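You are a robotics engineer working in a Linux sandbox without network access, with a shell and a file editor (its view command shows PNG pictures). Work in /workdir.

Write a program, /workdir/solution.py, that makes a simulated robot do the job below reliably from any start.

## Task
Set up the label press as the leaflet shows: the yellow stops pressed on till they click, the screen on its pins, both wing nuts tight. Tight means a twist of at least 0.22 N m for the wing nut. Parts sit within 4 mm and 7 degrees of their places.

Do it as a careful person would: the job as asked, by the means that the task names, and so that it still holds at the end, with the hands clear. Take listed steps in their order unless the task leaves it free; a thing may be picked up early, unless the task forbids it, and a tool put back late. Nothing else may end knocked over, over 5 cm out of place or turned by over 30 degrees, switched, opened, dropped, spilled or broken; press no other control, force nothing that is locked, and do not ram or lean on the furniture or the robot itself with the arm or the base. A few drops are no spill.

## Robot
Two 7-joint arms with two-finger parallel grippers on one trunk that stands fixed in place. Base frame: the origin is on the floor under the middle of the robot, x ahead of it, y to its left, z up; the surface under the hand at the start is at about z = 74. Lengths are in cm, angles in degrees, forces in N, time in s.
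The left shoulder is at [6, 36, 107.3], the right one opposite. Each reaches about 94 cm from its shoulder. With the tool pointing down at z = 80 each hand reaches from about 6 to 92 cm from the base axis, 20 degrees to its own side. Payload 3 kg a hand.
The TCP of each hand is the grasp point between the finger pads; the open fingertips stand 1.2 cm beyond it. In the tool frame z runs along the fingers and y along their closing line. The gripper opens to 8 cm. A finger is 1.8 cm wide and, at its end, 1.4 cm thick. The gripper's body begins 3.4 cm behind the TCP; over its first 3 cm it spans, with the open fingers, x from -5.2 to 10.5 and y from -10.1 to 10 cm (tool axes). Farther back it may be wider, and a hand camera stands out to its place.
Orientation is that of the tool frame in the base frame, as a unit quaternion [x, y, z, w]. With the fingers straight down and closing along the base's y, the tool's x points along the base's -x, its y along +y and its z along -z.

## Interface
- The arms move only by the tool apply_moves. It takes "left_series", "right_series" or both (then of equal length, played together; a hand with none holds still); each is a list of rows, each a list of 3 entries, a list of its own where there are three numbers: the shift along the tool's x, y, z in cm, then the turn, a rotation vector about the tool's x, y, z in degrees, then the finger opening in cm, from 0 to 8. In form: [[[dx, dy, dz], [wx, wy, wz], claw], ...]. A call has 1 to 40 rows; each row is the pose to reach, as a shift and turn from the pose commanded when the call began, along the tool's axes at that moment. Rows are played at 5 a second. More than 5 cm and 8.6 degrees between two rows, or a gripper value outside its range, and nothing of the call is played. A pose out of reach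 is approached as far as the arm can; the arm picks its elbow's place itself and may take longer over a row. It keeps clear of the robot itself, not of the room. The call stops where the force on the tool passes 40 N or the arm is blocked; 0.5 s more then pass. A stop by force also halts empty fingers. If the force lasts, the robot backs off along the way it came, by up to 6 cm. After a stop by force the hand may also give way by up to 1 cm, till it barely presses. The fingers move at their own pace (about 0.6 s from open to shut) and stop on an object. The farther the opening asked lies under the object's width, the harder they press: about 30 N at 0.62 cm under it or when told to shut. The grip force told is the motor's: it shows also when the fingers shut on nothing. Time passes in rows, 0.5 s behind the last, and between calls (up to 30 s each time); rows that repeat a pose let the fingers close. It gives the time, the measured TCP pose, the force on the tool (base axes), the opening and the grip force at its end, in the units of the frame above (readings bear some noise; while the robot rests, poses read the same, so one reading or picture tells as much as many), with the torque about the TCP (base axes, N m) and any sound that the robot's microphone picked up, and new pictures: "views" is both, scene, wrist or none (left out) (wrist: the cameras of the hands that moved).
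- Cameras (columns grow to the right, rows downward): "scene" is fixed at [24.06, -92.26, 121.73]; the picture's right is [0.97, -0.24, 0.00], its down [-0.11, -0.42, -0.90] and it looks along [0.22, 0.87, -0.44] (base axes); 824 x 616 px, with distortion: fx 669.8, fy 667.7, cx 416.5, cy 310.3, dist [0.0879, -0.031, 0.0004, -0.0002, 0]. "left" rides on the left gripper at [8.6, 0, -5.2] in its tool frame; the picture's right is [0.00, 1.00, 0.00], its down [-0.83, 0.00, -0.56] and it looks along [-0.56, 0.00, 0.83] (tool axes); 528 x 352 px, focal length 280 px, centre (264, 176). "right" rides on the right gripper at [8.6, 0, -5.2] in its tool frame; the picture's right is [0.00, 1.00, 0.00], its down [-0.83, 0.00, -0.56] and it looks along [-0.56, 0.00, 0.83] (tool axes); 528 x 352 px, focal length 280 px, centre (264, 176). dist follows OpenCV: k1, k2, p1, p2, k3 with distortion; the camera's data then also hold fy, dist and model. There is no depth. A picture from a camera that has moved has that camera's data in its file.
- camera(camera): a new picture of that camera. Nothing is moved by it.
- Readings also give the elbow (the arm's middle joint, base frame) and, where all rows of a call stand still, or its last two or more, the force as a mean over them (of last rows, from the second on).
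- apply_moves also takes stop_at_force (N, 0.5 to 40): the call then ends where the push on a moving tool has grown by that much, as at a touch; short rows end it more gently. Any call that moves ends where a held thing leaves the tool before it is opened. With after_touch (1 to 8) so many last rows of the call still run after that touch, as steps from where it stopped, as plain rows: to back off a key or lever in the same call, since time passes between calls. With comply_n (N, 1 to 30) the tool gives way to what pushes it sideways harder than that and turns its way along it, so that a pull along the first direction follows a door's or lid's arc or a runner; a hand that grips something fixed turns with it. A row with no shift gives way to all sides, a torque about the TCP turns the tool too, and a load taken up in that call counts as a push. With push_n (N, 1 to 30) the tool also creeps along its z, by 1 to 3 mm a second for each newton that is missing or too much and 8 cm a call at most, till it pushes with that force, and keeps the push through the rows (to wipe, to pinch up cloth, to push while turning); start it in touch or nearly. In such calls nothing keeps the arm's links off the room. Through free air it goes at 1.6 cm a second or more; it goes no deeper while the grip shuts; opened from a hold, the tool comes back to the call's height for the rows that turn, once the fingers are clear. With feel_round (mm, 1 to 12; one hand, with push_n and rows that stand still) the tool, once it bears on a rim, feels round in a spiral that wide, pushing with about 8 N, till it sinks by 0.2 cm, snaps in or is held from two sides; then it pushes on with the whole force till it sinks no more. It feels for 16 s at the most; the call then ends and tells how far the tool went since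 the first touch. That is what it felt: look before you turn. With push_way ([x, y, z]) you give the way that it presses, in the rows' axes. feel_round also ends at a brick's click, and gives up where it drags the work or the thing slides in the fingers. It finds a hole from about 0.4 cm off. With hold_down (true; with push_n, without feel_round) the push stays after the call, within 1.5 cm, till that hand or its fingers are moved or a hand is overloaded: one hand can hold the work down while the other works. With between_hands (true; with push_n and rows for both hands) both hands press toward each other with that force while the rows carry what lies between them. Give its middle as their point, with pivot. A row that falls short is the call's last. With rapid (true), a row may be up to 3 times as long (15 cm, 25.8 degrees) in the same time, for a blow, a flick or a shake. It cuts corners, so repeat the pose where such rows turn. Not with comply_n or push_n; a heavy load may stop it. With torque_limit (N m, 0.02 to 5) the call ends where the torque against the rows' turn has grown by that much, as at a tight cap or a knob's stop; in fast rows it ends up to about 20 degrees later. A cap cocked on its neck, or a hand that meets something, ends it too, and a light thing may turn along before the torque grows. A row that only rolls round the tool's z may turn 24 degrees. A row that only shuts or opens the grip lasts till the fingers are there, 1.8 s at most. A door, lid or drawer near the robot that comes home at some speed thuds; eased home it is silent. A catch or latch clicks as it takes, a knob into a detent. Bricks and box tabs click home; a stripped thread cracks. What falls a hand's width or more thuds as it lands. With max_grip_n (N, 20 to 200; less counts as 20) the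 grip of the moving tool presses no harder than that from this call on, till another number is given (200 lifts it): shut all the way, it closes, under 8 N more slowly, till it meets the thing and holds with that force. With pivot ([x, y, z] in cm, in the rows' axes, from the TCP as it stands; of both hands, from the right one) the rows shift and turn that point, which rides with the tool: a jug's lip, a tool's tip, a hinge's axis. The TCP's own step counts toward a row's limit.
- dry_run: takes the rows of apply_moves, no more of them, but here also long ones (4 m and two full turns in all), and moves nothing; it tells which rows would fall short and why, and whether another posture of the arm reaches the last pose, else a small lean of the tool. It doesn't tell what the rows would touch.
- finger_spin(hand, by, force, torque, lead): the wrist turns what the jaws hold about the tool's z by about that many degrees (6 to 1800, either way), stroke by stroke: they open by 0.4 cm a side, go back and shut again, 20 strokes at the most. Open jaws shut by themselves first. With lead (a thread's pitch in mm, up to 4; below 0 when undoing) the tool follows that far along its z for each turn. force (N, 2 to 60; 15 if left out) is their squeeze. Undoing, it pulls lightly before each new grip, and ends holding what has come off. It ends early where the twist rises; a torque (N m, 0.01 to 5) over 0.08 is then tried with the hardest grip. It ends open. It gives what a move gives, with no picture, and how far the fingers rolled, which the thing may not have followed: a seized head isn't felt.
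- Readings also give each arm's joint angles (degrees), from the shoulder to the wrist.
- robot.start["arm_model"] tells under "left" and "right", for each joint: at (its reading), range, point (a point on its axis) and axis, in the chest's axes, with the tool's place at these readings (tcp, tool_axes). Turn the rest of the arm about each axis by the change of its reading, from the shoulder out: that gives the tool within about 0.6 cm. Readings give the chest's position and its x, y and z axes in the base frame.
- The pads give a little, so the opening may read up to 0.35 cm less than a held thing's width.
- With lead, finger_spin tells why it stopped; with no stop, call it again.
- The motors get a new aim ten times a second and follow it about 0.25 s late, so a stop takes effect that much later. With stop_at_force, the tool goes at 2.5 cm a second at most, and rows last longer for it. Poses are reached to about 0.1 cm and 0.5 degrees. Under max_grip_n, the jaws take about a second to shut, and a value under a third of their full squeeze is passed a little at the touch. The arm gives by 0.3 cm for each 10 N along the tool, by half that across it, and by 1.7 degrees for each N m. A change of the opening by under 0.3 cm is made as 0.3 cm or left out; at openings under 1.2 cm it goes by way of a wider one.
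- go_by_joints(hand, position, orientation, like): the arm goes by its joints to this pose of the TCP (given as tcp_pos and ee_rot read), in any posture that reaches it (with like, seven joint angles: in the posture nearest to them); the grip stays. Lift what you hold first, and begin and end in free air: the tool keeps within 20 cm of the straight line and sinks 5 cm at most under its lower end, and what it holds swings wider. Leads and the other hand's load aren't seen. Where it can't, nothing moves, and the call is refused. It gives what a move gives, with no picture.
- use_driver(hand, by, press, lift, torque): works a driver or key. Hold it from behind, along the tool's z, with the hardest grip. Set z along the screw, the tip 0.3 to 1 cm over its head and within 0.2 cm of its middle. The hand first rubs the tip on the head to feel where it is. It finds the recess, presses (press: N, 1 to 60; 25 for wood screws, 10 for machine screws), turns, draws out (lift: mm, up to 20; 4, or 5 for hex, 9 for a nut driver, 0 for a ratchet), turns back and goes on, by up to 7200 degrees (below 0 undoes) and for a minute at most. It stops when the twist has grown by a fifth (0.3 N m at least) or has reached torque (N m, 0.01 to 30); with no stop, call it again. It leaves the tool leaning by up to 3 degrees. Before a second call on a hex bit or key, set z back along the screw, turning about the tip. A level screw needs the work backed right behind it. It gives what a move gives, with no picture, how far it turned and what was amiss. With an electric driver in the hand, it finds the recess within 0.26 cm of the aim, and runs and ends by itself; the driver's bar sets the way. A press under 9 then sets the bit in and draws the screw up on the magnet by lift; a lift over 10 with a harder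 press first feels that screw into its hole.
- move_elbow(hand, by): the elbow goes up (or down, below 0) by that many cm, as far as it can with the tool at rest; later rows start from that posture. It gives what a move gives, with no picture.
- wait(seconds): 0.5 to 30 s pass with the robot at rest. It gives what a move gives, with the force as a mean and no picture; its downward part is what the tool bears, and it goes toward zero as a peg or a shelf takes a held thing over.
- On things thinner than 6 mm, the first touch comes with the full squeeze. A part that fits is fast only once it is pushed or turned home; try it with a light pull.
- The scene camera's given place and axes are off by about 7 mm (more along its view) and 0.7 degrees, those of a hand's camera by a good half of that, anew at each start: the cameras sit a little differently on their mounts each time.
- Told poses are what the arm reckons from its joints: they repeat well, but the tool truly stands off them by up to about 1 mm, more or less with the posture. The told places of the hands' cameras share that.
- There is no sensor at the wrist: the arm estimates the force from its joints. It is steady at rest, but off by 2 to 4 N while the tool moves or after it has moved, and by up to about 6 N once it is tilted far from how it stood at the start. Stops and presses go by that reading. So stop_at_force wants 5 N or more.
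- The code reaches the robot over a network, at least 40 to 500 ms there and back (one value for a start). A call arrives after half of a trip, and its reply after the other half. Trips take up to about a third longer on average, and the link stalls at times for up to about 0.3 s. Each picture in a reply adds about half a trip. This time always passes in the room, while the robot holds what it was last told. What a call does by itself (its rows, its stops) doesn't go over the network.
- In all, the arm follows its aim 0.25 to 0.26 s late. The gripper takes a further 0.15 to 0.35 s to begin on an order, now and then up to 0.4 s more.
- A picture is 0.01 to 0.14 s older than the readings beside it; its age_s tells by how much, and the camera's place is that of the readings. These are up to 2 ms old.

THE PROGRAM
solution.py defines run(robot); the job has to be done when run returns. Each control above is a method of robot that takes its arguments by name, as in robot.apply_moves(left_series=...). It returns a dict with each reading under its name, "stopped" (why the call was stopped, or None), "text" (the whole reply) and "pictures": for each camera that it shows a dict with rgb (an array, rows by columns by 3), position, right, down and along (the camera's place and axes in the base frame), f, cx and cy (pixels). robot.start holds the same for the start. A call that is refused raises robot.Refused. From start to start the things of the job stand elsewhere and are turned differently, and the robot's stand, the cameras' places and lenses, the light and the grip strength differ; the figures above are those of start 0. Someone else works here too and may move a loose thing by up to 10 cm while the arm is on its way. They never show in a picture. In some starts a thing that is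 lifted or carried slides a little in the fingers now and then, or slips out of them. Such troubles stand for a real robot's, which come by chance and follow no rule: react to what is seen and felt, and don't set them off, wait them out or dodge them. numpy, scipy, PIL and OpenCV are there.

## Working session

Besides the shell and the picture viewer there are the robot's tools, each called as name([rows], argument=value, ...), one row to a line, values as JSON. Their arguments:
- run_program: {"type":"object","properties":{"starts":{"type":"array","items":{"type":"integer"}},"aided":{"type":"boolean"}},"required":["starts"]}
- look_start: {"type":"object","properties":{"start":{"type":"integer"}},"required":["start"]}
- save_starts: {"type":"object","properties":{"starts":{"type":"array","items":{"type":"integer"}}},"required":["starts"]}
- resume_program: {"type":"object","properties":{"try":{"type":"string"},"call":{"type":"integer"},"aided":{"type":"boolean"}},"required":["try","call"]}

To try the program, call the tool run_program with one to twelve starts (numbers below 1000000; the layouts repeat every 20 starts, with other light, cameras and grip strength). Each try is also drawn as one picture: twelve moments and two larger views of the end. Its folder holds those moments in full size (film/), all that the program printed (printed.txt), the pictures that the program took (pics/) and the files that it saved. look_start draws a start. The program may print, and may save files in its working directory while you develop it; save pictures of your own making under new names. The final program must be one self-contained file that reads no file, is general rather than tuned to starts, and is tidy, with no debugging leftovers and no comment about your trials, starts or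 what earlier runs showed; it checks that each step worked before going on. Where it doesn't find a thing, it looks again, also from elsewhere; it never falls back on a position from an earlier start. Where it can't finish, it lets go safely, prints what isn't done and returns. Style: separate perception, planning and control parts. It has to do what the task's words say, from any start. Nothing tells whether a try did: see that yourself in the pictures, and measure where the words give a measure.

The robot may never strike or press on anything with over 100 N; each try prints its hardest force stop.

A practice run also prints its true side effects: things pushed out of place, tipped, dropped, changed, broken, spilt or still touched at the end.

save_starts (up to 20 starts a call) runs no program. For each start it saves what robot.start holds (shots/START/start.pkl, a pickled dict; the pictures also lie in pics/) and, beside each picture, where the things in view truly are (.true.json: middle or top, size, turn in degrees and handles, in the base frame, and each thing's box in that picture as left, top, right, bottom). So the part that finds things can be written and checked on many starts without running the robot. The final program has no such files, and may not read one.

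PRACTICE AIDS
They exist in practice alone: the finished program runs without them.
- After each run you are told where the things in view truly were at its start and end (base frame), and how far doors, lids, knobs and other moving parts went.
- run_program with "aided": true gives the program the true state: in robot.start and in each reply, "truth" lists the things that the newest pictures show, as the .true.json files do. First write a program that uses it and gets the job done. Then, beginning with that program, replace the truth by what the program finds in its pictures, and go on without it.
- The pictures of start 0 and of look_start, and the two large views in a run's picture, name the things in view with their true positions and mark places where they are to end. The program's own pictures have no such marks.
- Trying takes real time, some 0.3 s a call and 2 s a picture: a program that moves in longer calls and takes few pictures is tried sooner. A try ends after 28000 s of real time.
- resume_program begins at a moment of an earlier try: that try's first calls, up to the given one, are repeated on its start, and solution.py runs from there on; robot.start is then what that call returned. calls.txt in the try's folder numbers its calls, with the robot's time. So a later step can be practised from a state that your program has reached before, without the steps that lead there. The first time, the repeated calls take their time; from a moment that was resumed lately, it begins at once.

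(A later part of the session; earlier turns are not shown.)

```bash
cd /workdir; cat src/40_planning.py src/42_planner.py
```

```text
# ======================================================================================
# Planning
# ======================================================================================

def tool_yaw(pose):
    return heading([pose[..., 1, 1] - pose[..., 0, 0], -pose[..., 1, 0] - pose[..., 0, 1]])


def split_turn(pose):
    """A tool's orientation as a heading and, after it, a lean (a level rotation vector)."""
    yaw = tool_yaw(pose)
    return yaw, rotation_vector(turn(z=-yaw) @ pose @ inverse(DOWN))


def tool_pose(position, yaw=0.0, pitch=0.0, roll=0.0):
    """The fingers point down and the camera looks along the heading. Pitch raises the camera's side."""
    return flat_pose(*position, yaw) @ turn(roll, pitch) @ DOWN


def viewing_pose(target, distance, yaw=0.0, pitch=0.0):
    """The tool's pose that has the target in the middle of its camera's picture."""
    return tool_pose(target, yaw, pitch) @ turn(*rotation_vector(MOUNT)) @ shift(z=-distance) @ inverse(MOUNT)


def path_between(start, goal, yaw_change=None, step=4.0, swing=7.5):
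    """Poses along a straight way, easing in and out."""
    (yaw, lean), (goal_yaw, goal_lean) = split_turn(start), split_turn(goal)
    yaw_change = wrap(goal_yaw - yaw) if yaw_change is None else yaw_change
    way = goal[:3, 3] - start[:3, 3]
    rows = max(np.linalg.norm(way) / step, np.hypot(yaw_change, 1.3 * np.linalg.norm(goal_lean - lean)) / swing)
    count = int(np.ceil(rows + 1e-6))
    speeds = np.ones(count) if count < 3 else np.r_[0.35, 0.7, np.ones(count - 2), 0.7, 0.35]
    return [tool_pose(start[:3, 3] + share * way, yaw + share * yaw_change) @ DOWN @ turn(*(lean + share * (goal_lean - lean))) @ DOWN
            for share in np.cumsum(speeds) / speeds.sum()]


class Kinematics:
    """An arm's joints, with the wrist's ranges narrowed so that it never flips over. It works on many postures at once."""

    def __init__(self, model, chest):
        self.rest = np.array(model["at"], float)
        self.low, self.high = np.array(model["range"], float).T
        self.points = carry(chest, model["point"])
        self.axes = unit(np.array(model["axis"], float) @ chest[:3, :3].T)
        tool = shift(*model["tcp"])
        tool[:3, :3] = Rotation.from_matrix(np.array(model["tool_axes"], float).T).as_matrix()
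        self.tool = chest @ tool
        self.shoulder, self.middle, self.clockwise = self.points[0], (self.low + self.high) / 2, -np.sign(self.axes[6, 2])
        self.low[4:6], self.high[4] = (-100, -4), 100
        self.cross = np.cross(np.eye(3), self.axes[:, None])

    def links(self, joints):
        """How far each link has moved from its rest, as poses."""
        angles = np.radians(joints - self.rest)[..., None, None]
        turns = np.eye(3) + np.sin(angles) * self.cross + (1 - np.cos(angles)) * self.cross @ self.cross
        links = np.tile(np.eye(4), (len(joints), 7, 1, 1))
        links[..., :3, :3] = turns
        links[..., :3, 3] = self.points - (turns @ self.points[..., None])[..., 0]
        for joint in range(1, 7):
            links[:, joint] = links[:, joint - 1] @ links[:, joint]
        return links

    def bearing(self, pose):
        return heading((pose[..., :3, 3] - self.shoulder).T)

    def within(self, point, nearest, farthest):
        """The point, brought within these level distances of the shoulder."""
        away = point[:2] - self.shoulder[:2]
        return np.r_[self.shoulder[:2] + unit(away) * np.clip(np.linalg.norm(away), nearest, farthest), point[2]]

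    def winding(self, pose):
        """How far clockwise the last joint stands from its middle, for this pose's heading with the tool pointing down."""
        change = tool_yaw(pose) - tool_yaw(self.tool) - self.bearing(pose) + self.bearing(self.tool)
        return wrap((self.rest[6] - self.middle[6]) * self.clockwise - change)

    def yaw_change(self, start, goal):
        """The turn between two poses that keeps the last joint clear of its ends."""
        return self.winding(start) - self.winding(goal) + self.bearing(goal) - self.bearing(start)

    def postures(self, poses):
        """Elbow-up joint angles for these poses, and the room (degrees) that each leaves to the joints' ends."""
        poses = np.array(poses)
        joints = np.tile([0, 15, 0, 120, 0, 45, 0.0], (len(poses), 1))
        joints[:, 0] = self.bearing(poses) * np.sign(self.axes[0, 2])
        joints[:, 6] = self.middle[6] + self.winding(poses) * self.clockwise
        ease = np.array([1, 1, 0.3, 1, 1, 1, 1])
        for _ in range(24):
            links = self.links(joints)
            tools = links[:, 6] @ self.tool
            axes = (links[..., :3, :3] @ self.axes[..., None])[..., 0]
            points = (links[..., :3, :3] @ self.points[..., None])[..., 0] + links[..., :3, 3]
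            twist = Rotation.from_matrix(poses[:, :3, :3] @ tools[:, :3, :3].transpose(0, 2, 1)).as_rotvec()
            error = np.c_[(poses[:, :3, 3] - tools[:, :3, 3]) / 30, twist]
            jacobian = np.concatenate([np.cross(axes, tools[:, None, :3, 3] - points) / 30, axes], axis=2)
            eased = jacobian * ease[:, None]
            gram = jacobian.transpose(0, 2, 1) @ eased + 0.002 * np.eye(6)
            step = np.degrees(eased @ np.linalg.solve(gram, error[..., None]))[..., 0]
            joints += step / np.maximum(1, np.abs(step).max(1, keepdims=True) / 15)
            joints[:, 3] = np.maximum(joints[:, 3], 28)
        room = np.minimum(joints - self.low, self.high - joints).min(1)
        room = np.minimum(room, 2 * (joints[:, 3] - 28))
        return joints, np.where(np.linalg.norm(error, axis=1) < 0.015, room, -1.0)



# ---- Room for the hand ----

HAND_SKIN, WRIST_SKIN = HAND.skin(1.05), WRIST.skin(3.0)
BALL = unit(np.array([way for way in itertools.product((-1, -0.4, 0.4, 1), (-1, -0.4, 0.4, 1), (-1, 0))]))


@lru_cache(None)
def finger_skin(opening):
    return fingers(opening).skin(0.45)


def spread_over(poses, points):
    """The same points carried by each of many poses."""
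    return points @ poses[:, :3, :3].transpose(0, 2, 1) + poses[:, None, :3, 3]


class Relief:
    """The heights of all that stands on the table, widened by several margins."""

    CELL = 0.15
    MARGINS = (0.15, 0.45, 0.9, 1.5)
    COSTS = (12.0, 4.0, 1.0, 0.0)

    def __init__(self, scene, *left_out):
        self.low = scene.low
        self.size = ((scene.high - scene.low) / self.CELL).astype(int)
        heights = np.full(self.size, TABLE, np.float32)
        for shape, pose in scene.bodies(*left_out) + scene.clutter:
            for solid in shape.solids:
                self.add(heights, solid, pose)
        sizes = [2 * round(margin / self.CELL) + 1 for margin in self.MARGINS]
        self.levels = [cv2.dilate(heights, cv2.getStructuringElement(cv2.MORPH_ELLIPSE, (size, size))) for size in sizes]

    def cells(self, points):
        return np.clip(((points[..., :2] - self.low) / self.CELL + 0.5).astype(int), 0, self.size - 1)

    def add(self, heights, solid, pose):
        corners = self.cells(carry(pose, solid.corners))
        window = tuple(slice(low, high + 1) for low, high in zip(corners.min(0), corners.max(0)))
        points = self.low + self.CELL * np.moveaxis(np.mgrid[window], 0, 2)
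        normals = solid.normals @ pose[:3, :3].T
        rise = np.where(np.abs(normals[:, 2]) < 1e-6, 1e-6, normals[:, 2])
        crossings = (solid.offsets + normals @ pose[:3, 3] - points @ normals[:, :2].T) / rise
        top, bottom = crossings[..., rise > 0].min(2), crossings[..., rise < 0].max(2)
        heights[window] = np.maximum(heights[window], np.where(top >= bottom, top, TABLE))

    def gaps(self, points, levels=slice(None)):
        """For each margin, the least height of each set of points over what lies under them."""
        cells = self.cells(points) @ (self.size[1], 1)
        return np.array([(points[..., 2] - level.take(cells)).min(-1) for level in self.levels[levels]])

    def crowding(self, tools, openings):
        """What it costs to come down to each of these poses: nothing in the open, endless where the hand would strike."""
        body = self.gaps(spread_over(tools, HAND_SKIN), slice(1, None)) > 0.15
        body = body[[0, 0, 1, 2]] & (self.gaps(spread_over(tools, WRIST_SKIN), slice(3, None)) > 0.7)
        clear = [body & (self.gaps(spread_over(tools, finger_skin(round(opening, 1)))) > -0.03) for opening in openings]
        return np.where(clear, np.array(self.COSTS)[:, None], np.inf).min(1)

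    def safe_height(self, tools, opening, load=()):
        """The least height at which all these poses pass over everything."""
        points = [finger_skin(round(opening, 1))[::4], HAND_SKIN, WRIST_SKIN] + [carry(pose, shape.skin(1.0)) for shape, pose in load]
        tools = np.array(tools)
        return (tools[:, 2, 3] - self.gaps(spread_over(tools, np.vstack(points)), slice(3, None))[0]).max()


def strain(kinematics, relief, tools):
    """What it costs the arm to stand at each of these poses. It is loth to stretch, and to reach across the trunk."""
    joints, room = kinematics.postures(np.vstack([tools, shift(z=7) @ tools]))
    links, room = kinematics.links(joints[:len(tools)]), room.reshape(2, -1).min(0)
    elbow, wrist = [spread_over(links[:, joint], kinematics.points[joint][None]) for joint in (3, 5)]
    centres = np.concatenate([spread_over(tools, np.array([[0, 0, -20.0]])), wrist, 0.7 * wrist + 0.3 * elbow], axis=1)
    clear = relief.gaps((centres[:, :, None] + 6.5 * BALL).reshape(len(tools), -1, 3), slice(3, None))[0] > 1
    stretch = np.linalg.norm(tools[:, :2, 3] - kinematics.shoulder[:2], axis=1) - 70
    across = -np.sign(kinematics.shoulder[1]) * np.stack([tools[:, 1, 3], centres[:, 0, 1]]) - 16
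    costs = np.maximum(0, 28 - room) ** 2 / 30 + 0.6 * np.maximum(0, stretch) + np.maximum(0, across.max(0)) ** 2 / 4
    return np.where(clear & (room > 3), costs, np.inf)


# ---- Ways to bring a thing to its seat ----

@dataclass
class Hold:
    """An arm's grip on a thing at one place."""
    arm: object
    grip: Grip
    tool: np.ndarray
    opening: float
    cost: float


@dataclass
class Transfer:
    thing: Thing
    take: Hold
    give: Hold
    final: bool = False
    parking: bool = False
    dragged: bool = False


def tool_poses(kind, pose, grip, giving):
    """The ways to make a grip on a thing at this pose, with the hand above it and the fingers side by side."""
    tools = pose @ kind.turns[:1 if grip.rough else None] @ grip.pose
    tipping = giving * (kind.tipping if pose[2, 2] > 0.9 else kind.toppling)
    tools = tools[tools[:, 2, 2] < -np.cos(np.radians(min(63 + tipping, 91)))]
    skew = np.abs(tools[:, 2, 1])
    return [eased(tool, grip, kind.shape, tipping) for tool in tools[skew < min(0.45, skew.min(initial=1) + 0.1)]]


def eased(tool, grip, shape, tipping):
    """A slanted pose made more upright: a thing that is set down so tips the rest of the way by itself."""
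    if not tipping or tool[2, 2] < -0.9:
        return tool
    pitch = split_turn(tool)[1][1]
    lean = tool @ turn(y=np.clip(np.clip(pitch, -27, 47) - pitch, -tipping, tipping))
    return shift(z=shape.bottom(tool @ inverse(grip.pose)) - shape.bottom(lean @ inverse(grip.pose))) @ lean


def rough_grips(thing):
    """Grips from above at any heading, also off the middle. The thing may turn in them, so they only serve to bring it into the open."""
    shape, grips = thing.kind.shape, []
    skin, tip = carry(thing.pose, thing.kind.skin), shift(z=FINGERTIP)
    low, high = skin[:, 2].min(), skin[:, 2].max()
    for yaw, pitch, aside in itertools.product(range(0, 360, 15), (0, 14, -14, 22, -22), np.linspace(-1.05, 1.05, 9)):
        height = max(low + 0.1, high - 1.4) + 0.9 * np.sin(np.radians(abs(pitch)))
        tool = flat_pose(*thing.middle[:2], height, yaw) @ tool_pose((aside * shape.radius, 0, 0), 0, pitch) @ inverse(tip)
        points = carry(inverse(tool), skin)
        depths = np.minimum(0.9 - np.abs(points[:, 0]), FINGERTIP - points[:, 2])
        touched, held = points[depths > -0.1], points[depths > min(0.2, (high - low) / 4)]
        if len(held):
            first, last = touched[touched[:, 1].argmin()], touched[touched[:, 1].argmax()]
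            width, skew = last[1] - first[1], abs(last[0] - first[0])
            cost = 12 * abs(aside) + 0.3 * abs(pitch) + (5 * skew + 25 * (width - np.ptp(held[:, 1]))) / max(width, 0.5)
            if 0.3 < width < 7 and cost < 32:
                grips.append(Grip(inverse(thing.pose) @ tool @ shift(y=(first[1] + last[1]) / 2), width, cost, rough=True))
    return grips


def least_costs(holds, further=lambda way: 0.0):
    """For each place, the cost of its best hold and of all that follows on that."""
    costs = {}
    for (place, *way), hold in holds.items():
        costs[place] = min(costs.get(place, np.inf), hold.cost + further(tuple(way)))
    return costs


class Planner:
    """Plans the moves of one thing. It may be set down on the way, to be turned over or to change hands."""

    TRANSFER_COST = 14.0
    SPARES, SPARE_COSTS = np.array([1.6, 0.8, 0.45]), np.array([0.0, 2.0, 8.0])

    def __init__(self, scene, arms, thing, failed=(), ignored=None):
        self.scene, self.arms, self.thing, self.kind, self.failed = scene, arms, thing, thing.kind, failed
        self.relief = Relief(scene, thing, ignored)
        first, *later = [gap_to(scene.bodies(thing, ignored), thing.kind, shift(z=up) @ thing.pose) for up in np.arange(0.4, 5, 0.45)]
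        self.covered = min(later) < min(0.1, first - 0.15)

    def holds(self, poses, grips, giving=False):
        """The best hold on the thing for each pose, arm and grip."""
        best = {}
        for number, grip in enumerate(grips):
            options = [(place, tool) for place, pose in enumerate(poses) for tool in tool_poses(self.kind, pose, grip, giving)]
            if not options:
                continue
            places, tools = map(np.array, zip(*options))
            openings = np.minimum(8, grip.width + self.SPARES)
            costs = self.relief.crowding(tools, openings) + self.SPARE_COSTS[:, None]
            free = np.isfinite(costs.min(0))
            if not free.any():
                continue
            places, tools, costs = places[free], tools[free], costs[:, free]
            for arm in self.arms:
                totals = costs.min(0) + grip.cost + strain(arm.kinematics, self.relief, tools) + self.mistrust(arm, tools)
                for index in np.argsort(-totals)[np.isinf(totals).sum():]:
                    opening = openings[costs[:, index].argmin()]
                    best[places[index], arm, number] = Hold(arm, grip, tools[index], opening, totals[index])
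        return best

    def mistrust(self, arm, tools):
        """Poses like those that went wrong cost more, and so does a camera that looks back at the robot."""
        costs = 0.3 * tools[:, 0, 0] + 0.3
        for hold in self.failed:
            near = np.linalg.norm(tools[:, :3, 3] - hold.tool[:3, 3], axis=1) < 2
            costs = costs + 15 * (hold.arm is arm) * near * (np.abs(tools - hold.tool)[:, :3, :3].max((1, 2)) < 0.4)
        return costs

    def spots(self, count, avoided=None):
        """Roomy places on the bare table, in easy reach, well apart and not far from the press."""
        points = self.scene.bare
        reach = np.array([np.linalg.norm(points - arm.kinematics.shoulder[:2], axis=1) for arm in self.arms])
        points = points[(np.abs(reach - 57) < 15).any(0)]
        taken = np.uint8(self.relief.levels[0] < TABLE + 0.05)
        room = cv2.distanceTransform(taken, cv2.DIST_L2, 3)[tuple(self.relief.cells(points).T)] * Relief.CELL
        room = np.minimum(room, [self.scene.margin(point) - 2 for point in points]) - self.kind.shape.radius
        merit = np.minimum(room, 5) - 0.07 * np.linalg.norm(points - self.scene.press[:2, 3], axis=1)
        merit = np.where(room > 1.2, merit - 0.04 * np.linalg.norm(points - self.thing.pose[:2, 3], axis=1), -np.inf)
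        if avoided is not None:
            merit[np.linalg.norm(points - avoided.middle[:2], axis=1) < 18] = -np.inf
        spots = []
        while len(spots) < count and np.isfinite(merit.max()):
            spots.append(points[merit.argmax()])
            merit[np.linalg.norm(points - spots[-1], axis=1) < 11] = -np.inf
        return spots

    def stations(self, count):
        """Poses at which the thing may be set down."""
        poses = []
        for spot, stance in itertools.product(self.spots(count), self.kind.stances):
            if stance.steady:
                yaws = range(0, 360, 30) if stance.span else [0]
                poses += [flat_pose(*spot, TABLE, yaw) @ stance.pose for yaw in yaws]
        return poses

    def toward(self, goal):
        """The next transfer on the cheapest way to the goal, or None."""
        start, finish = [self.holds([pose], self.kind.grips) for pose in (self.thing.level, goal)]
        for hold in finish.values():
            if hold.tool[2, 2] > -0.99:
                hold.cost += np.inf if self.kind is NUTS else 25 + 50 * (hold.tool[2, 2] > -0.9)
        if not start or not finish or self.thing.askew or self.covered:
            return None
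        least = min(hold.cost for hold in start.values()) + min(hold.cost for hold in finish.values())
        for count, extra in ((0, 12), (2, 45), (8, np.inf)):
            cost, transfer = self.cheapest(start, finish, self.stations(count))
            if cost < least + extra:
                return transfer
        return None

    def cheapest(self, start, finish, stations):
        takes, gives = [self.holds(stations, self.kind.grips, giving) for giving in (False, True)]
        onward = {key[1:]: (hold.cost, hold, True) for key, hold in finish.items()}
        for _ in range(3):
            values = least_costs(takes, lambda way: onward.get(way, [np.inf])[0])
            for (place, *way), hold in gives.items():
                cost = hold.cost + self.TRANSFER_COST + values.get(place, np.inf)
                if cost < onward.get(tuple(way), [np.inf])[0]:
                    onward[tuple(way)] = cost, hold, False
        ways = [(hold.cost + onward[key[1:]][0], hold, *onward[key[1:]][1:]) for key, hold in start.items() if key[1:] in onward]
        cost, *transfer = min(ways, key=lambda way: way[0], default=[np.inf])
        return cost, Transfer(self.thing, *transfer) if transfer else None

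    def takes(self):
        """Holds to lift the thing from where it is, the best first; rough ones if there are no others."""
        if self.covered:
            return []
        holds = self.holds([self.thing.level], self.kind.grips) or self.holds([self.thing.pose], rough_grips(self.thing))
        return sorted(holds.values(), key=lambda hold: hold.cost)

    def put_down(self, arm, grip, pose, avoided=None):
        """The best hold for setting the thing on a free spot, the same way up as at this pose and easy to take again; or None."""
        stance = pose if grip.rough else come_to_rest(self.kind, pose, 0.0)
        stance = shift(*-carry(stance, self.kind.shape.middle)[:2], -self.kind.shape.bottom(stance)) @ stance
        poses = [flat_pose(*spot, TABLE, yaw) @ stance for spot in self.spots(5, avoided) for yaw in range(0, 360, 30)]
        onward = least_costs(self.holds(poses, self.kind.grips))
        ways = [(hold.cost + onward.get(place, 100) + 0.03 * np.linalg.norm(hold.tool[:3, 3] - pose[:3, 3]), hold)
                for (place, *_), hold in self.holds(poses, [grip]).items() if hold.arm is arm]
        return min(ways, key=lambda way: way[0], default=(np.inf, None))[1]

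    def aside(self, avoided=None):
        """A transfer to a free spot, or None."""
        for take in self.takes()[:8]:
            give = self.put_down(take.arm, take.grip, self.thing.pose, avoided)
            if give:
                return Transfer(self.thing, take, give, parking=True)
        return None


class Dragger(Planner):
    """Plans to draw a thing that cannot be lifted into the open: pinched, or under a fingertip. The fingers may reach under things."""

    CELL = 0.3

    def __init__(self, *arguments):
        super().__init__(*arguments)
        self.low = np.r_[self.thing.middle[:2] - 18, TABLE - 1]
        grid = self.low + self.CELL * np.moveaxis(np.mgrid[:120, :120, :60], 0, 3)
        self.room = grid[..., 2] - TABLE + 0.15
        for shape, pose in self.scene.bodies(self.thing) + self.scene.clutter:
            near = np.linalg.norm(grid - carry(pose, shape.middle), axis=3) < shape.radius + 1
            if near.any():
                self.room[near] = np.minimum(self.room[near], shape.distance(carry(inverse(pose), grid[near])))

    def clearance(self, poses, points):
        cells = (spread_over(poses, points) - self.low) / self.CELL
        return ndimage.map_coordinates(self.room, np.moveaxis(cells, 2, 0), order=1, cval=1.0).min(1)

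    def tightness(self, tools, opening):
        """What it costs the hand to be at each of these poses."""
        gaps = np.minimum(self.clearance(tools, finger_skin(round(opening, 1))), self.clearance(tools, HAND_SKIN) - 0.25)
        return np.where(gaps > 0.12, 12 * np.maximum(0, 0.6 - gaps), np.inf)

    def ways(self):
        """Level shifts toward the open. Each costs by how hard the thing is to take, or how hemmed in, after it."""
        skin, moves = self.kind.skin, []
        least = self.clearance(self.thing.pose[None], skin)[0] - 0.15
        for way, length in itertools.product(circle(1.0, 16), (1.2, 2.5, 4.5, 6.5)):
            if self.clearance(np.array([shift(*way * part) @ self.thing.pose for part in spread(0, length, 0.4)]), skin).min() > least:
                moves.append(shift(*way * length))
        costs = least_costs(self.holds([move @ self.thing.level for move in moves], self.kind.grips))
        walls = cv2.GaussianBlur(np.maximum(self.relief.levels[0] - self.thing.middle[2], 0), (0, 0), 2 / Relief.CELL)
        now, *later = [walls[tuple(self.relief.cells(carry(move, self.thing.middle)))] for move in [np.eye(4)] + moves]
        return [(move, min(costs.get(place, np.inf), 30 + 10 * later[place]))
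                for place, move in enumerate(moves) if place in costs or later[place] < now]

    def touches(self):
        """Holds without a grip: the lowest part of a fingertip lies just over the thing's top."""
        skin = carry(self.thing.pose, self.kind.skin)
        top = skin[skin[:, 2] > skin[:, 2].max() - 0.05]
        spokes = top - top.mean(0)
        longest = spokes[np.linalg.norm(spokes, axis=1).argmax()]
        points = {share: top[np.linalg.norm(spokes - share * longest, axis=1).argmin()] + 0.15 * UP for share in (0, 0.7, -0.7)}
        tips = [(0.0, (-1.4, 1.4)), (8.0, (4, 5.4)), (8.0, (-4, -5.4))]
        for yaw, pitch, roll, (opening, sides) in itertools.product(range(0, 360, 8), (0, 20, -20), range(-48, 49, 16), tips):
            tool = tool_pose((0, 0, 0), yaw, pitch, roll)
            corners = carry(tool, np.c_[rectangle((-0.9, 0.9), sides), np.full(4, FINGERTIP)])
            lowest = corners[corners[:, 2] < corners[:, 2].min() + 0.05].mean(0)
            for share, point in points.items():
                yield Hold(None, None, shift(*point - lowest) @ tool, opening, 25 + 0.6 * abs(pitch) + 0.3 * abs(roll) + 4 * abs(share))

    def pinches(self):
        for grip in rough_grips(self.thing):
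            yield Hold(None, grip, self.thing.pose @ grip.pose, min(8.0, grip.width + 0.7), grip.cost)

    def awkwardness(self, hold, way):
        """Open fingers pass a thing only sideways. Under a fingertip, a thing that can roll follows best across its axis."""
        if hold.grip:
            return 0.0 if abs(hold.tool[:3, 1] @ way) < 0.2 else np.inf
        return 25 * abs(self.thing.pose[:3, 2] @ way) * (self.kind.twins > 2)

    def passable(self, hold, outside):
        """True if the hand can come down outside, and go in from there on the level."""
        path = np.array(path_between(hold.tool, outside, step=0.4) + [shift(z=up) @ outside for up in (0.5, 1, 2, 3, 5)] + [hold.tool])
        return np.isfinite(self.tightness(path, hold.opening)).all() and self.relief.gaps(spread_over(path, WRIST_SKIN))[1].min() > 0.7

    def plan(self):
        """The best drag, or None. A fingertip starts a little beyond the thing's top."""
        holds = [replace(hold, cost=hold.cost + self.tightness(hold.tool[None], hold.opening)[0])
                 for hold in itertools.chain(self.pinches(), self.touches())]
        holds = sorted((hold for hold in holds if np.isfinite(hold.cost)), key=lambda hold: hold.cost)[:200]
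        options, ways, tools = [], self.ways(), np.array([hold.tool for hold in holds])
        for arm in self.arms if holds else []:
            for hold, cost in zip(holds, strain(arm.kinematics, self.relief, tools) + self.mistrust(arm, tools)):
                options += [(hold.cost + cost + after + self.awkwardness(hold, unit(move[:3, 3])), arm, hold, move) for move, after in ways]
        for _, arm, hold, move in sorted((option for option in options if np.isfinite(option[0])), key=lambda option: option[0]):
            take = replace(hold, arm=arm, tool=shift(*-0.5 * unit(move[:3, 3]) * (hold.grip is None)) @ hold.tool)
            if self.passable(take, move @ hold.tool):
                return Transfer(self.thing, take, replace(take, tool=move @ hold.tool), dragged=True)
        return None


def next_transfer(scene, arms, things, goal, failed):
    """What to move so that one of these things gets to the goal: itself if it can be, else what is in its way."""
    for choose in (lambda planner: planner.toward(goal), lambda planner: not planner.thing.parked and planner.aside()):
        for thing in things:
            transfer = choose(Planner(scene, arms, thing, failed))
            if transfer:
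                return transfer
    for thing in things:
        for other in [] if Planner(scene, arms, thing, failed).takes() else scene.neighbours(thing, 14):
            if Planner(scene, arms, thing, failed, other).takes():
                transfer = Planner(scene, arms, other, failed).aside(thing)
                if transfer:
                    return transfer
    return next(filter(None, (Dragger(scene, arms, thing, failed).plan() for thing in things)), None)
```

```bash
cd /workdir; cat src/54_fitter.py src/58_run.py
```

```text
@dataclass
class Load:
    """A thing in a hand: how it was taken, its pose in the tool frame and a picture of it then."""
    thing: Thing
    hold: Hold
    pose: np.ndarray
    view: View


class Fitter:
    """Takes the parts one by one and fits them."""

    ROUNDS, SEARCHES = 30, 5
    HOVER = 6.0
    TOUCH = 8.0

    def __init__(self, place):
        self.place, self.scene = place, place.scene
        self.failed, self.load, self.slides = [], None, 0

    def install(self, seat):
        """Fits one part, with new tries after each setback."""
        trouble, self.slides, overlooks = None, 0, self.place.overlooks
        for _ in range(self.ROUNDS):
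            if self.place.overlooks - overlooks >= self.SEARCHES:
                break
            try:
                if trouble:
                    self.recover(trouble)
                    trouble = None
                if self.scene.occupant(seat):
                    return self.finish(self.scene.occupant(seat))
                self.advance(seat)
            except TROUBLES as setback:
                trouble = setback
        raise trouble or Setback(f"the {seat.kind.name} could not be brought to its place")

    def advance(self, seat):
        """Makes the next transfer on the way to filling a seat."""
        if not self.scene.loose(seat.kind):
            self.place.find_again(seat.kind)
        transfer = next_transfer(self.scene, self.place.by_readiness(), self.scene.loose(seat.kind),
                                 self.scene.press @ seat.pose, self.failed)
        if transfer is None:
            self.scene.survey(self.place.overlook())
            raise Setback(f"no {seat.kind.name} was found where it can be taken")
        if transfer.dragged:
            self.failed.append(transfer.take)
            self.drag(transfer)
        if transfer.thing.kind is STOPS and transfer.thing.certainty < 1 and not transfer.take.grip.rough:
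            if self.place.inspect(transfer.thing):
                return
        with self.trying(transfer.take):
            self.take(transfer.thing, transfer.take)
        with self.trying(transfer.give):
            if transfer.final:
                self.mount(transfer.give, seat)
            else:
                self.set_down(transfer.give)
        transfer.thing.parked = transfer.parking

    def finish(self, part):
        """A stop has clicked by now. A nut is yet to be tightened, and any other part to be seen in its place."""
        if part.kind is NUTS:
            part.pose = Wrench(self.place.working, part.pose).tighten()
        elif part.kind is not STOPS and not self.place.confirm(part):
            raise Lost(part)

    @contextmanager
    def trying(self, hold):
        """A hold that ends in a setback is remembered, so that others are tried first."""
        self.failed.append(hold)
        yield
        self.failed.pop()

    def recover(self, trouble):
        """Frees the hand, and finds what went astray."""
        lost = trouble if isinstance(trouble, Lost) else None
        if self.load:
            try:
                self.put_away()
            except Lost as slipped:
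                lost = slipped
        if lost:
            self.scene.forget(lost.thing)
            self.place.find_again(lost.thing.kind, lost.around)

    def put_away(self):
        """Sets what is in the hand on a free spot."""
        load, arm = self.load, self.load.hold.arm
        self.check_grip()
        planner = Planner(self.scene, [arm], load.thing, self.failed)
        hold = planner.put_down(arm, load.hold.grip, arm.pose @ inverse(load.hold.grip.pose)) or load.hold
        load.thing.certainty = 0.0
        with self.trying(hold):
            self.set_down(hold, 2.5)

    # ---- Taking and carrying ----

    def take(self, thing, hold):
        """Looks at the thing on the way down to it, grips it, and notes how it sits in the hand."""
        arm, kind, others = hold.arm, thing.kind, self.scene.bodies(thing)
        planned = hold.tool @ inverse(hold.grip.pose)
        thing.pose, arm.opening = planned, hold.opening
        self.place.go(arm, shift(z=self.HOVER) @ hold.tool)
        views = [arm.look()]
        self.place.recheck(thing, views)

        def aim():
            return (thing.pose if hold.grip.rough else thing.level) @ hold.grip.pose

        if np.abs(aim() - hold.tool)[:3, :3].max() > 0.4:
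            raise Setback(f"the {kind.name} lies turned another way")
        if arm.lower(shift(z=2.4) @ aim(), self.TOUCH, slow=0) > 0.4:
            raise Lost(thing)
        views.append(arm.look())
        spin = kind.spin(thing.pose)
        thing.pose = fit_pose(views, kind.shape, thing.pose, freedom(0.3, 0.3, 0.15, yaw=spin), others)[0]
        clarity = fit_pose(views[1:], kind.shape, thing.pose, freedom(0.05, 0.05), others, (2,))[1]
        if clarity < 0.2 and not is_hidden(views[1:], thing, others):
            raise Lost(thing)
        feel = 0.45 * (kind is WASHERS or len(thing.rolls) > 1)
        if arm.lower(shift(z=-feel) @ aim(), self.TOUCH, slow=0.6 + feel) > feel + 0.3:
            arm.release(hold.opening)
            raise Lost(thing)
        if feel:
            arm.play([at_height(arm.pose, arm.measured[2, 3] + 0.04)])
        arm.set_opening(0)
        if not (arm.gap > 0.5 if hold.grip.rough else -0.6 < arm.gap - hold.grip.width < 0.3):
            arm.release(hold.opening)
            raise Lost(thing)
        view = arm.look()
        miss = carry(inverse(view.tool), aim()[:3, 3])
        pose = view.tool @ shift(miss[0], 0, miss[2]) @ inverse(aim()) @ thing.pose
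        if spin and not hold.grip.rough:
            pose = fit_pose([view], kind.shape, pose, freedom(0.2, 0.2, yaw=spin / 2), others, (6, 4, 3, 2))[0]
        self.load = Load(thing, replace(hold, tool=view.tool), inverse(view.tool) @ pose, view)

    def drag(self, transfer):
        """Draws or rolls a thing toward the open, where it has to be found anew."""
        hold, arm, outside = transfer.take, transfer.take.arm, transfer.give.tool
        arm.opening = hold.opening
        self.place.go(arm, shift(z=self.HOVER) @ outside)
        if arm.lower(outside, self.TOUCH, slow=0) < 0.4:
            arm.play(path_between(arm.pose, hold.tool, step=0.3), stop_at_force=12)
            if hold.grip:
                arm.set_opening(0)
                arm.play(path_between(arm.pose, shift(z=0.1) @ outside, step=0.3), stop_at_force=20)
            else:
                pressed = shift(z=-0.4) @ arm.pose
                arm.play([pressed] * 4 + path_between(pressed, shift(z=-0.4) @ outside, step=3.0))
            arm.release(hold.opening)
        raise Lost(transfer.thing, transfer.thing.middle + 0.5 * (outside - hold.tool)[:3, 3])

    def check_grip(self):
        """Makes sure that the fingers still hold something."""
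        load, arm = self.load, self.load.hold.arm
        if arm.gap < 0.25:
            self.load = None
            raise Lost(load.thing, np.r_[arm.pose[:2, 3], TABLE + 1])

    def carry_to(self, tool):
        """A load that catches on something as it is lifted is put back."""
        load, arm = self.load, self.load.hold.arm
        try:
            self.place.go(arm, tool, load)
        except Setback:
            arm.read(arm.robot.wait(seconds=1.0))
            self.check_grip()
            if np.abs(arm.pose - load.hold.tool)[:2, 3].max() < 1.0:
                self.failed.append(load.hold)
                arm.lower(load.hold.tool, self.TOUCH)
                self.load = None
                arm.release(load.hold.opening)
                raise Lost(load.thing)
            raise

    def look_at_load(self):
        """A picture with the load in it. One that has slid is to be taken anew, unless that has not helped."""
        self.check_grip()
        load, shape = self.load, self.load.thing.kind.shape
        view = load.hold.arm.look()
        if has_slid(load.view, view, shape, load.pose):
            self.slides += 1
            if self.slides % 3:
                raise Setback(f"the {load.thing.kind.name} has slid in the fingers")
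        view.load = [(shape, view.tool @ load.pose)]
        return view

    def set_down(self, hold, leeway=1.3):
        """Puts the load down. As it may have sunk or swung in the fingers, it may meet its support sooner than expected."""
        load, arm, kind = self.load, hold.arm, self.load.thing.kind
        support = kind.shape.bottom(hold.tool @ inverse(hold.grip.pose))
        tool = shift(z=support - kind.shape.bottom(hold.tool @ load.pose)) @ hold.tool
        self.carry_to(shift(z=self.HOVER) @ tool)
        short = arm.lower(shift(z=-0.15) @ tool, self.TOUCH, slow=0.9)
        self.check_grip()
        if short > leeway + 0.15 * kind.shape.radius:
            self.scene.rule_out(tool[:3, 3])
            raise Setback(f"the spot for the {kind.name} is taken")
        load.thing.pose, load.thing.askew, self.load = come_to_rest(kind, arm.measured @ load.pose, support), False, None
        arm.release(hold.opening)

    # ---- Fitting ----

    def mount(self, hold, seat):
        """Looks at the press on the way down to the seat, and brings the load home."""
        load, arm, thing = self.load, hold.arm, self.load.thing
        target = inverse(self.scene.press) @ hold.tool @ inverse(hold.grip.pose)
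        if seat.kind is NUTS:
            target = target @ turn(z=arm.kinematics.winding(hold.tool) + Wrench.REACH)
        tool = self.scene.press @ target @ inverse(load.pose)
        self.carry_to(shift(z=seat.guided + 5.0) @ tool)
        views = [self.look_at_load()]
        if arm.lower(shift(z=seat.guided + 1.2) @ tool, self.TOUCH, slow=0) > 0.4:
            raise Setback(f"the way to the {thing.kind.name}'s place is blocked")
        views.append(self.look_at_load())
        press = fit_pose(views, PRESS, self.scene.press, freedom(0.3, 0.3, 0.2, yaw=0.3), self.scene.bodies(thing)[1:])[0]
        if not any(self.insert(press @ target, seat, feeling) for feeling in (seat.kind is not NUTS, True)):
            raise Setback(f"the {thing.kind.name} does not go into its place")
        thing.pose, thing.seat, self.load = self.scene.press @ target, seat, None
        if seat.kind is not NUTS:
            arm.release(hold.opening)

    def insert(self, home, seat, feeling):
        """One try at bringing the load to this pose. True if it went."""
        arm, back = self.load.hold.arm, inverse(self.load.pose)
        above = shift(z=seat.guided + 0.4) @ home @ back
        clear = at_height(arm.pose, above[2, 3])
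        arm.play(path_between(arm.pose, clear, step=0.45) + path_between(clear, above))
        self.check_grip()
        arm.pose, arm.heard = arm.measured.copy(), ""
        if seat.kind is SQUEEGEES:
            home = self.dip_corner(home, seat.guided)
        else:
            home = self.enter(home @ back, seat.guided, feeling) @ home
        self.check_grip()
        if seat.kind is NUTS:
            return Wrench(arm, home).engage()
        tool = home @ back
        for force in (self.TOUCH, 18):
            if 0.25 < (arm.measured - tool)[2, 3] < seat.guided - 0.35:
                arm.lower(tool, force, seat.guided)
        self.check_grip()
        short = (arm.measured - tool)[2, 3]
        return short < 0.75 and self.press_home(arm) if seat.kind is STOPS else short < 0.5

    def enter(self, tool, depth, feeling=True):
        """Lowers the load onto its pin or into its slot. On a rim it feels for the way in. Gives how far aside that lay."""
        arm = self.load.hold.arm
        if arm.lower(tool, self.TOUCH, depth) < depth - 0.35 or not feeling:
            return np.eye(4)
        arm.feel_round()
        return shift(*(arm.measured - tool)[:2, 3])

    def dip_corner(self, home, depth):
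        """Starts a blade in its slot: one corner first, along to the slot's end, then the other. Gives its home as it was felt."""
        arm, back = self.load.hold.arm, inverse(self.load.pose)

        def tool(end, along, tilt, height=-0.7):
            corner = shift(x=end * SQUEEGEE.corners[:, 0].max())
            return home @ shift(end * along, 0, depth + height) @ corner @ turn(y=end * tilt) @ inverse(corner) @ back

        end = min((1, -1), key=lambda end: tool(end, 0, 7)[2, 2])
        arm.move(tool(end, -0.5, 7, 0.4))
        home = home @ shift(y=self.enter(tool(end, -0.5, 7), 0.8)[:3, 3] @ home[:3, 1])
        if (arm.measured - tool(end, -0.5, 7))[2, 3] < 0.45:
            arm.play(path_between(arm.pose, tool(end, 0.25, 7), step=0.15) + [tool(end, 0.25, tilt) for tilt in spread(6, 0, 0.75)]
                     + [tool(end, 0.05, 0, -1.0)], stop_at_force=25)
        return home

    @staticmethod
    def press_home(arm):
        """Pushes a stop till it clicks."""
        for force in (28, 35):
            if "snap" not in arm.heard:
                arm.lower(shift(z=-1.3) @ arm.pose, force, slow=1.3, tries=1)
        return "snap" in arm.heard


class Wrench:
    """Turns a wing nut down its stud."""

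    REACH, LEAD = 100.0, 50.0
    TORQUE = 0.5

    def __init__(self, arm, nut):
        self.arm, self.axis = arm, nut[:3, 3]

    def engage(self):
        """Starts the held nut on its thread. True if a light pull then shows it to be fast."""
        arm = self.arm
        arm.play([shift(z=-0.12) @ arm.measured])
        jammed = arm.spin(self.axis, 2 * self.REACH, 8, torque_limit=self.TORQUE)
        arm.relax()
        start = arm.pose
        fast = arm.probe(path_between(start, shift(z=0.6) @ start, step=0.1), 8)
        if fast and not jammed:
            arm.play([start])
            return True
        arm.spin(self.axis, -self.REACH - arm.kinematics.winding(arm.pose), 8)
        return False

    def stroke(self, angle, step):
        """True if the nut's twist stopped the stroke."""
        return "torque" in (self.arm.spin(self.arm.pose[:3, 3], angle, step, torque_limit=self.TORQUE) or "")

    def tighten(self):
        """The open fingers push the wings round, half a turn at a time, till the twist stops them twice in a row. Gives the nut's pose."""
        arm, play = self.arm, 67.0
        arm.set_opening(5.4)
        arm.move(tool_pose(self.axis + (0, 0, FINGERTIP + 0.6), tool_yaw(arm.pose)))
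        for _ in range(18):
            wound = arm.kinematics.winding(arm.pose)
            back = play + 180 * (wound - play > 40)
            arm.spin(arm.pose[:3, 3], -back, 22)
            arm.set_opening(2.2)
            if self.stroke(self.REACH - wound + back, 12) and self.stroke(45, 3):
                arm.release(3.2)
                return flat_pose(*self.axis, tool_yaw(arm.pose) - self.LEAD)
            arm.set_opening(5.4)
            play = 20.0
        arm.release(5.4)
        raise Setback("the wing nut does not get tight")


def run(robot):
    place, fitter, left = Workplace(robot), None, list(SEATS)
    try:
        place.get_to_know()
        fitter = Fitter(place)
        while left:
            fitter.install(left[0])
            left.pop(0)
        print("The press is set up.")
    except TROUBLES as setback:
        print(f"Stopped, as {setback}. Not done: {', '.join(seat.kind.name for seat in left)}.")
    for _ in range(3):
        with suppress(*TROUBLES):
            if fitter and fitter.load:
                fitter.put_away()
            place.park()
```

```bash
cd /workdir; cat src/44_routes.py src/50_control.py src/52_job.py
```

```text
# ---- Routes and vantage points ----

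def at_height(pose, height):
    return shift(z=height - pose[2, 3]) @ pose


def route(kinematics, relief, start, goal, opening, load=(), clearance=2.0):
    """Poses from start to goal: up, over everything with the fingers pointing down, and down again."""
    stops = [start, goal]
    if abs(kinematics.yaw_change(start, goal)) > 40 or np.linalg.norm(start[:2, 3] - goal[:2, 3]) > 20:
        stops[1:1] = [tool_pose(kinematics.within(pose[:3, 3], 0, 79), tool_yaw(pose)) for pose in stops]
    across = [start.copy()] + [pose for a, b in zip(stops, stops[1:]) for pose in path_between(a, b, kinematics.yaw_change(a, b), 3.4)]
    nearest = min(43.0, *(np.linalg.norm(pose[:2, 3] - kinematics.shoulder[:2]) for pose in stops))
    for pose in across:
        pose[:3, 3] = kinematics.within(pose[:3, 3], nearest, np.inf)
    height = relief.safe_height(across, opening, load) + clearance
    across = [at_height(pose, max(height, pose[2, 3])) for pose in across]
    return path_between(start, across[0]) + across[1:] + path_between(across[-1], goal)


def vantage(scene, arms, target, yaws, distance, pitches):
    """The easiest arm and pose for a clear look at a point, or None. What is named first is preferred."""
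    relief, best = Relief(scene), (np.inf, None)
    choices = list(itertools.product(enumerate(yaws), enumerate(pitches), enumerate((distance, distance + 6))))
    tools = np.array([viewing_pose(target, away, yaw, pitch) for (_, yaw), (_, pitch), (_, away) in choices])
    costs = np.array([0.5 * a + 2 * b + 3 * c for (a, _), (b, _), (c, _) in choices])
    costs += relief.crowding(shift(z=-2) @ tools, [8.0])[0]
    costs += [20 * any(shape.hides(carry(inverse(pose), [target]), carry(inverse(pose) @ tool, MOUNT[:3, 3]))[0]
                       for shape, pose in scene.bodies() if shape.distance(carry(inverse(pose), target)) > 0) for tool in tools]
    for rank, arm in enumerate(arms):
        totals = costs + strain(arm.kinematics, relief, tools) + 4 * rank
        if totals.min() < best[0]:
            best = totals.min(), (arm, tools[totals.argmin()])
    return best[1]

# ======================================================================================
# Control
# ======================================================================================

class Setback(Exception):
    """A step did not go as planned."""


class Lost(Setback):
    """A thing is not where it was thought to be."""

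    def __init__(self, thing, around=None):
        super().__init__(f"the {thing.kind.name} is not where it was")
        self.thing, self.around = thing, thing.middle if around is None else around


TROUBLES = Setback, ValueError, IndexError, cv2.error


class Arm:
    """One arm. It keeps track of the pose that it was last told, since all moves count from that."""

    FREE_AIR = 98.0

    def __init__(self, robot, side):
        self.robot, self.side = robot, side
        self.outward = 1 if side == "left" else -1
        self.camera = Camera()
        chest = shift(*robot.start["chest position"])
        chest[:3, :3] = np.array(robot.start["chest axes"]).T
        self.kinematics = Kinematics(robot.start["arm_model"][side], chest)
        self.skew, self.heard = np.zeros(3), ""
        self.read(robot.start)
        self.pose, self.opening = self.measured.copy(), min(8.0, self.gap)

    def read(self, reply):
        self.measured = shift(*(reply[self.side + "_tcp_pos"] + self.skew))
        self.measured[:3, :3] = Rotation.from_quat(reply[self.side + "_ee_rot"]).as_matrix()
        self.gap = reply[self.side + "_finger_gap"]
        self.joints = np.array(reply[self.side + "_joint angles"])
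        self.heard += str(reply.get("heard") or "")
        return reply.get("stopped")

    def rebase(self, offset):
        """Shifts all of this arm's poses, so that both arms agree on where things are."""
        self.camera.bias = shift(*offset) @ self.camera.bias
        self.skew, self.pose, self.measured = self.skew + offset, shift(*offset) @ self.pose, shift(*offset) @ self.measured

    def play(self, poses, **options):
        """Goes through the poses. Gives what stopped the tool, or None."""
        for first in range(0, len(poses), 40):
            part = poses[first:first + 40]
            moves = inverse(self.pose) @ part
            rows = [[move[:3, 3].tolist(), rotation_vector(move).tolist(), float(self.opening)] for move in moves]
            try:
                stopped = self.read(self.robot.apply_moves(**{self.side + "_series": rows}, **options))
            except self.robot.Refused as refusal:
                raise Setback(f"a move was refused: {refusal}")
            self.pose = part[-1]
            if stopped or not self.arrived(3.0, 10.0):
                self.pose = self.measured.copy()
                return stopped or "out of reach"
        return None

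    def arrived(self, distance=0.5, angle=2.0):
        miss = pose_error(inverse(self.pose) @ self.measured)
        return np.linalg.norm(miss[:3]) < distance and np.linalg.norm(miss[3:]) < angle

    def travel(self, poses):
        """Goes through free air. Over a long way small errors add up, and they are made good at its end."""
        stopped = self.play([part for a, b in zip([self.pose] + poses, poses) for part in path_between(a, b, None, 4.8, 8.3)])
        if not stopped and not self.arrived():
            goal = self.pose
            self.read(self.robot.wait(seconds=0.5))
            self.pose = self.measured.copy()
            stopped = self.play(path_between(self.pose, goal))
        if stopped or not self.arrived():
            self.pose = self.measured.copy()
            raise Setback(f"the {self.side} arm did not get through")

    def move(self, goal, step=4.0):
        self.travel(path_between(self.pose, goal, self.kinematics.yaw_change(self.pose, goal), step))

    def cramped(self):
        """True if the arm has drifted far from its elbow-up posture, as it does near the ends of its joints."""
        drift = np.abs(self.joints - self.kinematics.postures([self.measured])[0][0])
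        return drift[2] > 36 or drift[4:].max() > 70

    def unwind(self):
        """Rises into free air and goes back to the elbow-up posture."""
        self.play(path_between(self.pose, at_height(self.pose, max(self.pose[2, 3], self.FREE_AIR))))
        for nearest, farthest in ((50, 62), (56, 56), (46, 46)):
            pose = tool_pose(self.kinematics.within(np.r_[self.pose[:2, 3], self.FREE_AIR + 3], nearest, farthest), tool_yaw(self.pose))
            winding = self.kinematics.winding(pose)
            pose = pose @ turn(z=np.clip(winding, -90, 90) - winding)
            with suppress(self.robot.Refused):
                self.read(self.robot.go_by_joints(hand=self.side, position=(pose[:3, 3] - self.skew).tolist(),
                                                  orientation=Rotation.from_matrix(pose[:3, :3]).as_quat().tolist(),
                                                  like=self.kinematics.postures([pose])[0][0].tolist()))
                self.pose = self.measured.copy()
                return

    def set_opening(self, opening):
        self.opening = float(np.clip(opening, 0, 8))
        self.play([self.pose])

    def probe(self, poses, force):
        """Goes up or down through the poses till a touch. True if there was one."""
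        stopped = self.play(poses, stop_at_force=force)
        if stopped and "row's line" in stopped:
            height = self.measured[2, 3]
            self.pose = at_height(min(poses, key=lambda pose: abs(pose[2, 3] - height)), height)
        return bool(stopped)

    def lower(self, goal, force, slow=0.6, tries=3):
        """Comes gently down to a pose, slowly over the last stretch. Gives how far above it a touch held the tool."""
        near = shift(z=slow) @ goal
        for _ in range(tries):
            before = self.pose
            poses = path_between(before, near, step=0.45) if before[2, 3] > near[2, 3] else []
            poses += path_between(poses[-1] if poses else before, goal, step=0.1)
            touched = self.probe(poses or [goal], force)
            if not touched or self.pose[2, 3] > before[2, 3] - 0.08 or self.pose[2, 3] < goal[2, 3] + 0.3:
                break
        return self.measured[2, 3] - goal[2, 3]

    def feel_round(self):
        """Bears down on a rim and circles on it till the tool sinks in."""
        self.play([self.pose] * 3, push_n=12, feel_round=4, push_way=(-UP @ self.pose[:3, :3]).tolist())
        self.pose = self.measured.copy()

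    def relax(self, lift=0.0):
        """Stops pushing."""
        self.play(path_between(self.pose, shift(z=lift) @ self.measured))

    def spin(self, axis, angle, step, **options):
        """Turns clockwise about an upright axis through a point. Gives what stopped the tool, or None."""
        centre = shift(*axis)
        return self.play([centre @ turn(z=-part) @ inverse(centre) @ self.pose for part in spread(0, angle, step)[1:]], **options)

    def release(self, opening):
        """Lets go and draws the fingers straight up."""
        self.relax(0.07)
        self.set_opening(opening)
        self.move(shift(z=3.0) @ self.pose, step=1.0)

    def look(self):
        """A new picture. The camera's place also tells most finely where the tool stands."""
        view = View(self.robot.camera(camera=self.side)["pictures"][self.side], self.camera, self.gap)
        change = 0.5 * (view.tool[:3, 3] - self.measured[:3, 3])
        self.skew = self.skew + change
        self.measured[:3, 3] += change
        self.pose = view.tool
        return view


class Workplace:
    """Both arms, of which one works while the other waits aside, and what they have seen."""

    SURVEY = [(40, 56, 22), (64, 54, 15), (64, 32, 15), (40, 32, 22), (40, 8, 22), (64, 8, 15)]
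    TOUR = [(0, 25, 2, 26), (-45, -5, 0, 22), (40, 0, 3, 24), (90, 0, 12, 22), (125, 25, 4, 24), (170, 0, 3, 22)]
    GLANCES = [(0, (20, 8, -4)), (80, (-8, 4, 16)), (-80, (-8, 4, 16)), (150, (8, 20, -4)), (-20, (-8, 4))]
    NOOKS = [(0, 0, 2), (17, 0, 2)]
    SWINGS = (0, 20, -20)

    def __init__(self, robot):
        self.arms = [Arm(robot, "left"), Arm(robot, "right")]
        self.scene, self.working, self.overlooks = None, None, 0

    def by_readiness(self):
        return sorted(self.arms, key=lambda arm: arm is not self.working)

    def go(self, arm, goal, load=None):
        """Brings the tool to a pose over all that is in the way."""
        if self.working is not arm:
            self.park()
            self.working = arm
        if self.scene is None:
            return arm.move(goal)
        relief = Relief(self.scene, load and load.thing)
        bodies, clearance = ([(load.thing.kind.shape, load.pose)], 2.0) if load else ([], 3.0)
        for last_try in (False, True):
            if arm.cramped():
                arm.unwind()
            try:
                return arm.travel(route(arm.kinematics, relief, arm.pose, goal, arm.opening, bodies, clearance))
            except Setback:
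                if last_try or not arm.cramped():
                    raise

    def park(self):
        arm = self.working
        if arm is not None:
            self.go(arm, tool_pose((42, 58 * arm.outward, 103)))
            self.working = None

    def look_from(self, arm, pose):
        """A picture from a pose, in a list that is empty if the arm does not get there."""
        try:
            self.go(arm, pose)
        except Setback:
            return []
        return [arm.look()]

    def overlook(self):
        """Pictures of the whole table, at other angles than the last time."""
        yaw = self.SWINGS[self.overlooks % len(self.SWINGS)]
        self.overlooks += 1
        views = [view for arm in self.by_readiness() for x, y, pitch in self.SURVEY
                 for view in self.look_from(arm, tool_pose((x, y * arm.outward, 102.5), yaw, pitch))]
        if {view.camera for view in views} != {arm.camera for arm in self.arms}:
            raise Setback("an arm cannot look over the table")
        return views

    def tour(self, arm, press, swing):
        """Pictures of the press from many sides."""
        views = []
        for yaw, pitch, ahead, distance in self.TOUR:
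            poses = [viewing_pose(carry(press, (ahead, aside * arm.outward, 2)), distance, swing - arm.outward * yaw, pitch * share)
                     for aside in (0, 4, 8, 12) for share in (1, 0.4, 0)]
            poses = [pose for pose, room in zip(poses, arm.kinematics.postures(poses)[1]) if room > 8]
            views += self.look_from(arm, poses[0]) if poses else []
        return views

    def find_press(self):
        """The press's rough pose, and the pictures that it was found in."""
        views = []
        for _ in self.SWINGS:
            views += self.overlook()
            for arm in self.arms:
                arm.camera.table_colour = table_colour([view for view in views if view.camera is arm.camera])
            found = Chart(views, (20, -45), (100, 45), 0.5).find(PRESSES.stances[0].patches, TABLE, np.arange(-45, 46, 3), 20)
            if found:
                return found[0][1], views
        raise Setback("the press is not in sight")

    def adjust(self, arm):
        """Corrects an arm's camera by the press. Gives the press's pose as that arm reckons it."""
        views = []
        for swing in self.SWINGS:
            views += self.tour(arm, self.scene.press, swing)
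            pose = calibrate(arm.camera, views, self.scene.press)
            if pose is not None:
                return pose
            arm.camera.correction = np.eye(4)
        raise Setback("the pictures of the press do not agree")

    def get_to_know(self):
        """Finds the press, corrects both cameras by it, and finds all the rest."""
        for arm in self.arms:
            self.working = arm
            arm.move(at_height(arm.pose, 104))
            self.park()
        press, views = self.find_press()
        self.scene = Scene(press)
        self.scene.survey(views)
        sightings = {arm: self.adjust(arm) for arm in self.by_readiness()}
        mean = sum(sightings.values()) / 2
        self.scene = Scene(flat_pose(*mean[:2, 3], TABLE, heading(mean[:, 0])))
        for arm, pose in sightings.items():
            arm.rebase(self.scene.press[:3, 3] - pose[:3, 3])
        self.scene.survey([view.renewed() for view in views])

    def look_at(self, target, yaws, distance, pitches):
        """A picture of a point, in a list that is empty if no arm gets there."""
        choice = vantage(self.scene, self.by_readiness(), target, yaws, distance, pitches)
        return self.look_from(*choice) if choice else []

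    def look_near(self, kind, around):
        """Looks for a missing thing near a point, from more sides and closer till it is clearly seen. True if it is there."""
        views, thing, target, distance = [], None, around, 31
        for yaw, pitches in self.GLANCES:
            views += self.look_at(target, yaw + np.array([0, 20, -20, 40, -40]), distance, pitches)
            thing = self.scene.search(kind, views, around, 16) if len(views) > 1 else None
            if thing and thing.quality > Scene.CLEAR and len(views) > 2 * thing.askew:
                break
            target, distance = (thing.middle, 17 + kind.shape.radius) if thing and thing.quality > Scene.SURE else (around, 31)
        return self.scene.add(thing, views)

    def find_again(self, kind, around=None):
        """Looks for a missing thing near a point, then all over the table, and then closely at the press and at doubtful finds."""
        if around is not None and self.look_near(kind, around):
            return
        self.scene.survey(self.overlook())
        spots = list(carry(self.scene.press, self.NOOKS))
        for thing in self.scene.loose(kind):
            if thing.quality < Scene.CLEAR:
                self.scene.forget(thing)
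                spots.insert(len(spots) * (self.overlooks % 2), thing.middle)
        for spot in spots:
            if not self.scene.missing(kind) or self.look_near(kind, spot):
                return

    def inspect(self, thing):
        """Looks at a stop's end, to tell which way its hole points. True if that is the other way than was thought."""
        axis = thing.pose[:3, 2]
        yaws = [heading(axis) + back + aside for aside in (0, 20, -20, 40, -40) for back in (0, 180)]
        views = self.look_at(thing.middle, yaws, 19, (-8, 4) if abs(axis[2]) < 0.5 else (20, 8))
        if views:
            self.recheck(thing, views)
        return axis @ thing.pose[:3, 2] < 0

    def recheck(self, thing, views):
        """Brings a loose thing's pose up to date, unless it is hidden."""
        others = self.scene.bodies(thing)
        if is_hidden(views, thing, others):
            return
        seen = settle(views, thing, others, 0.5 + 0.15 * thing.kind.shape.radius, doubt=0.35)
        if seen.quality < Scene.SURE:
            raise Lost(thing)
        thing.pose, thing.quality = seen.pose, seen.quality
        orient(thing, views, others)

    def confirm(self, part):
        """True if a part is seen where it was put: from where the hand is, or else from either side."""
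        def shown(views):
            pose, quality = fit_pose(views, part.kind.shape, part.pose, freedom(0.2, 0.2), self.scene.bodies(part), (5, 3, 2, 2))
            return quality > 0.42 and np.linalg.norm(pose[:3, 3] - part.pose[:3, 3]) < 0.5

        return shown([self.working.look()]) or any(
            shown(self.look_at(part.middle, yaw + np.array([0, 30, -30]), 16 + part.kind.shape.radius, (10, 0))) for yaw in (60, -60))
```

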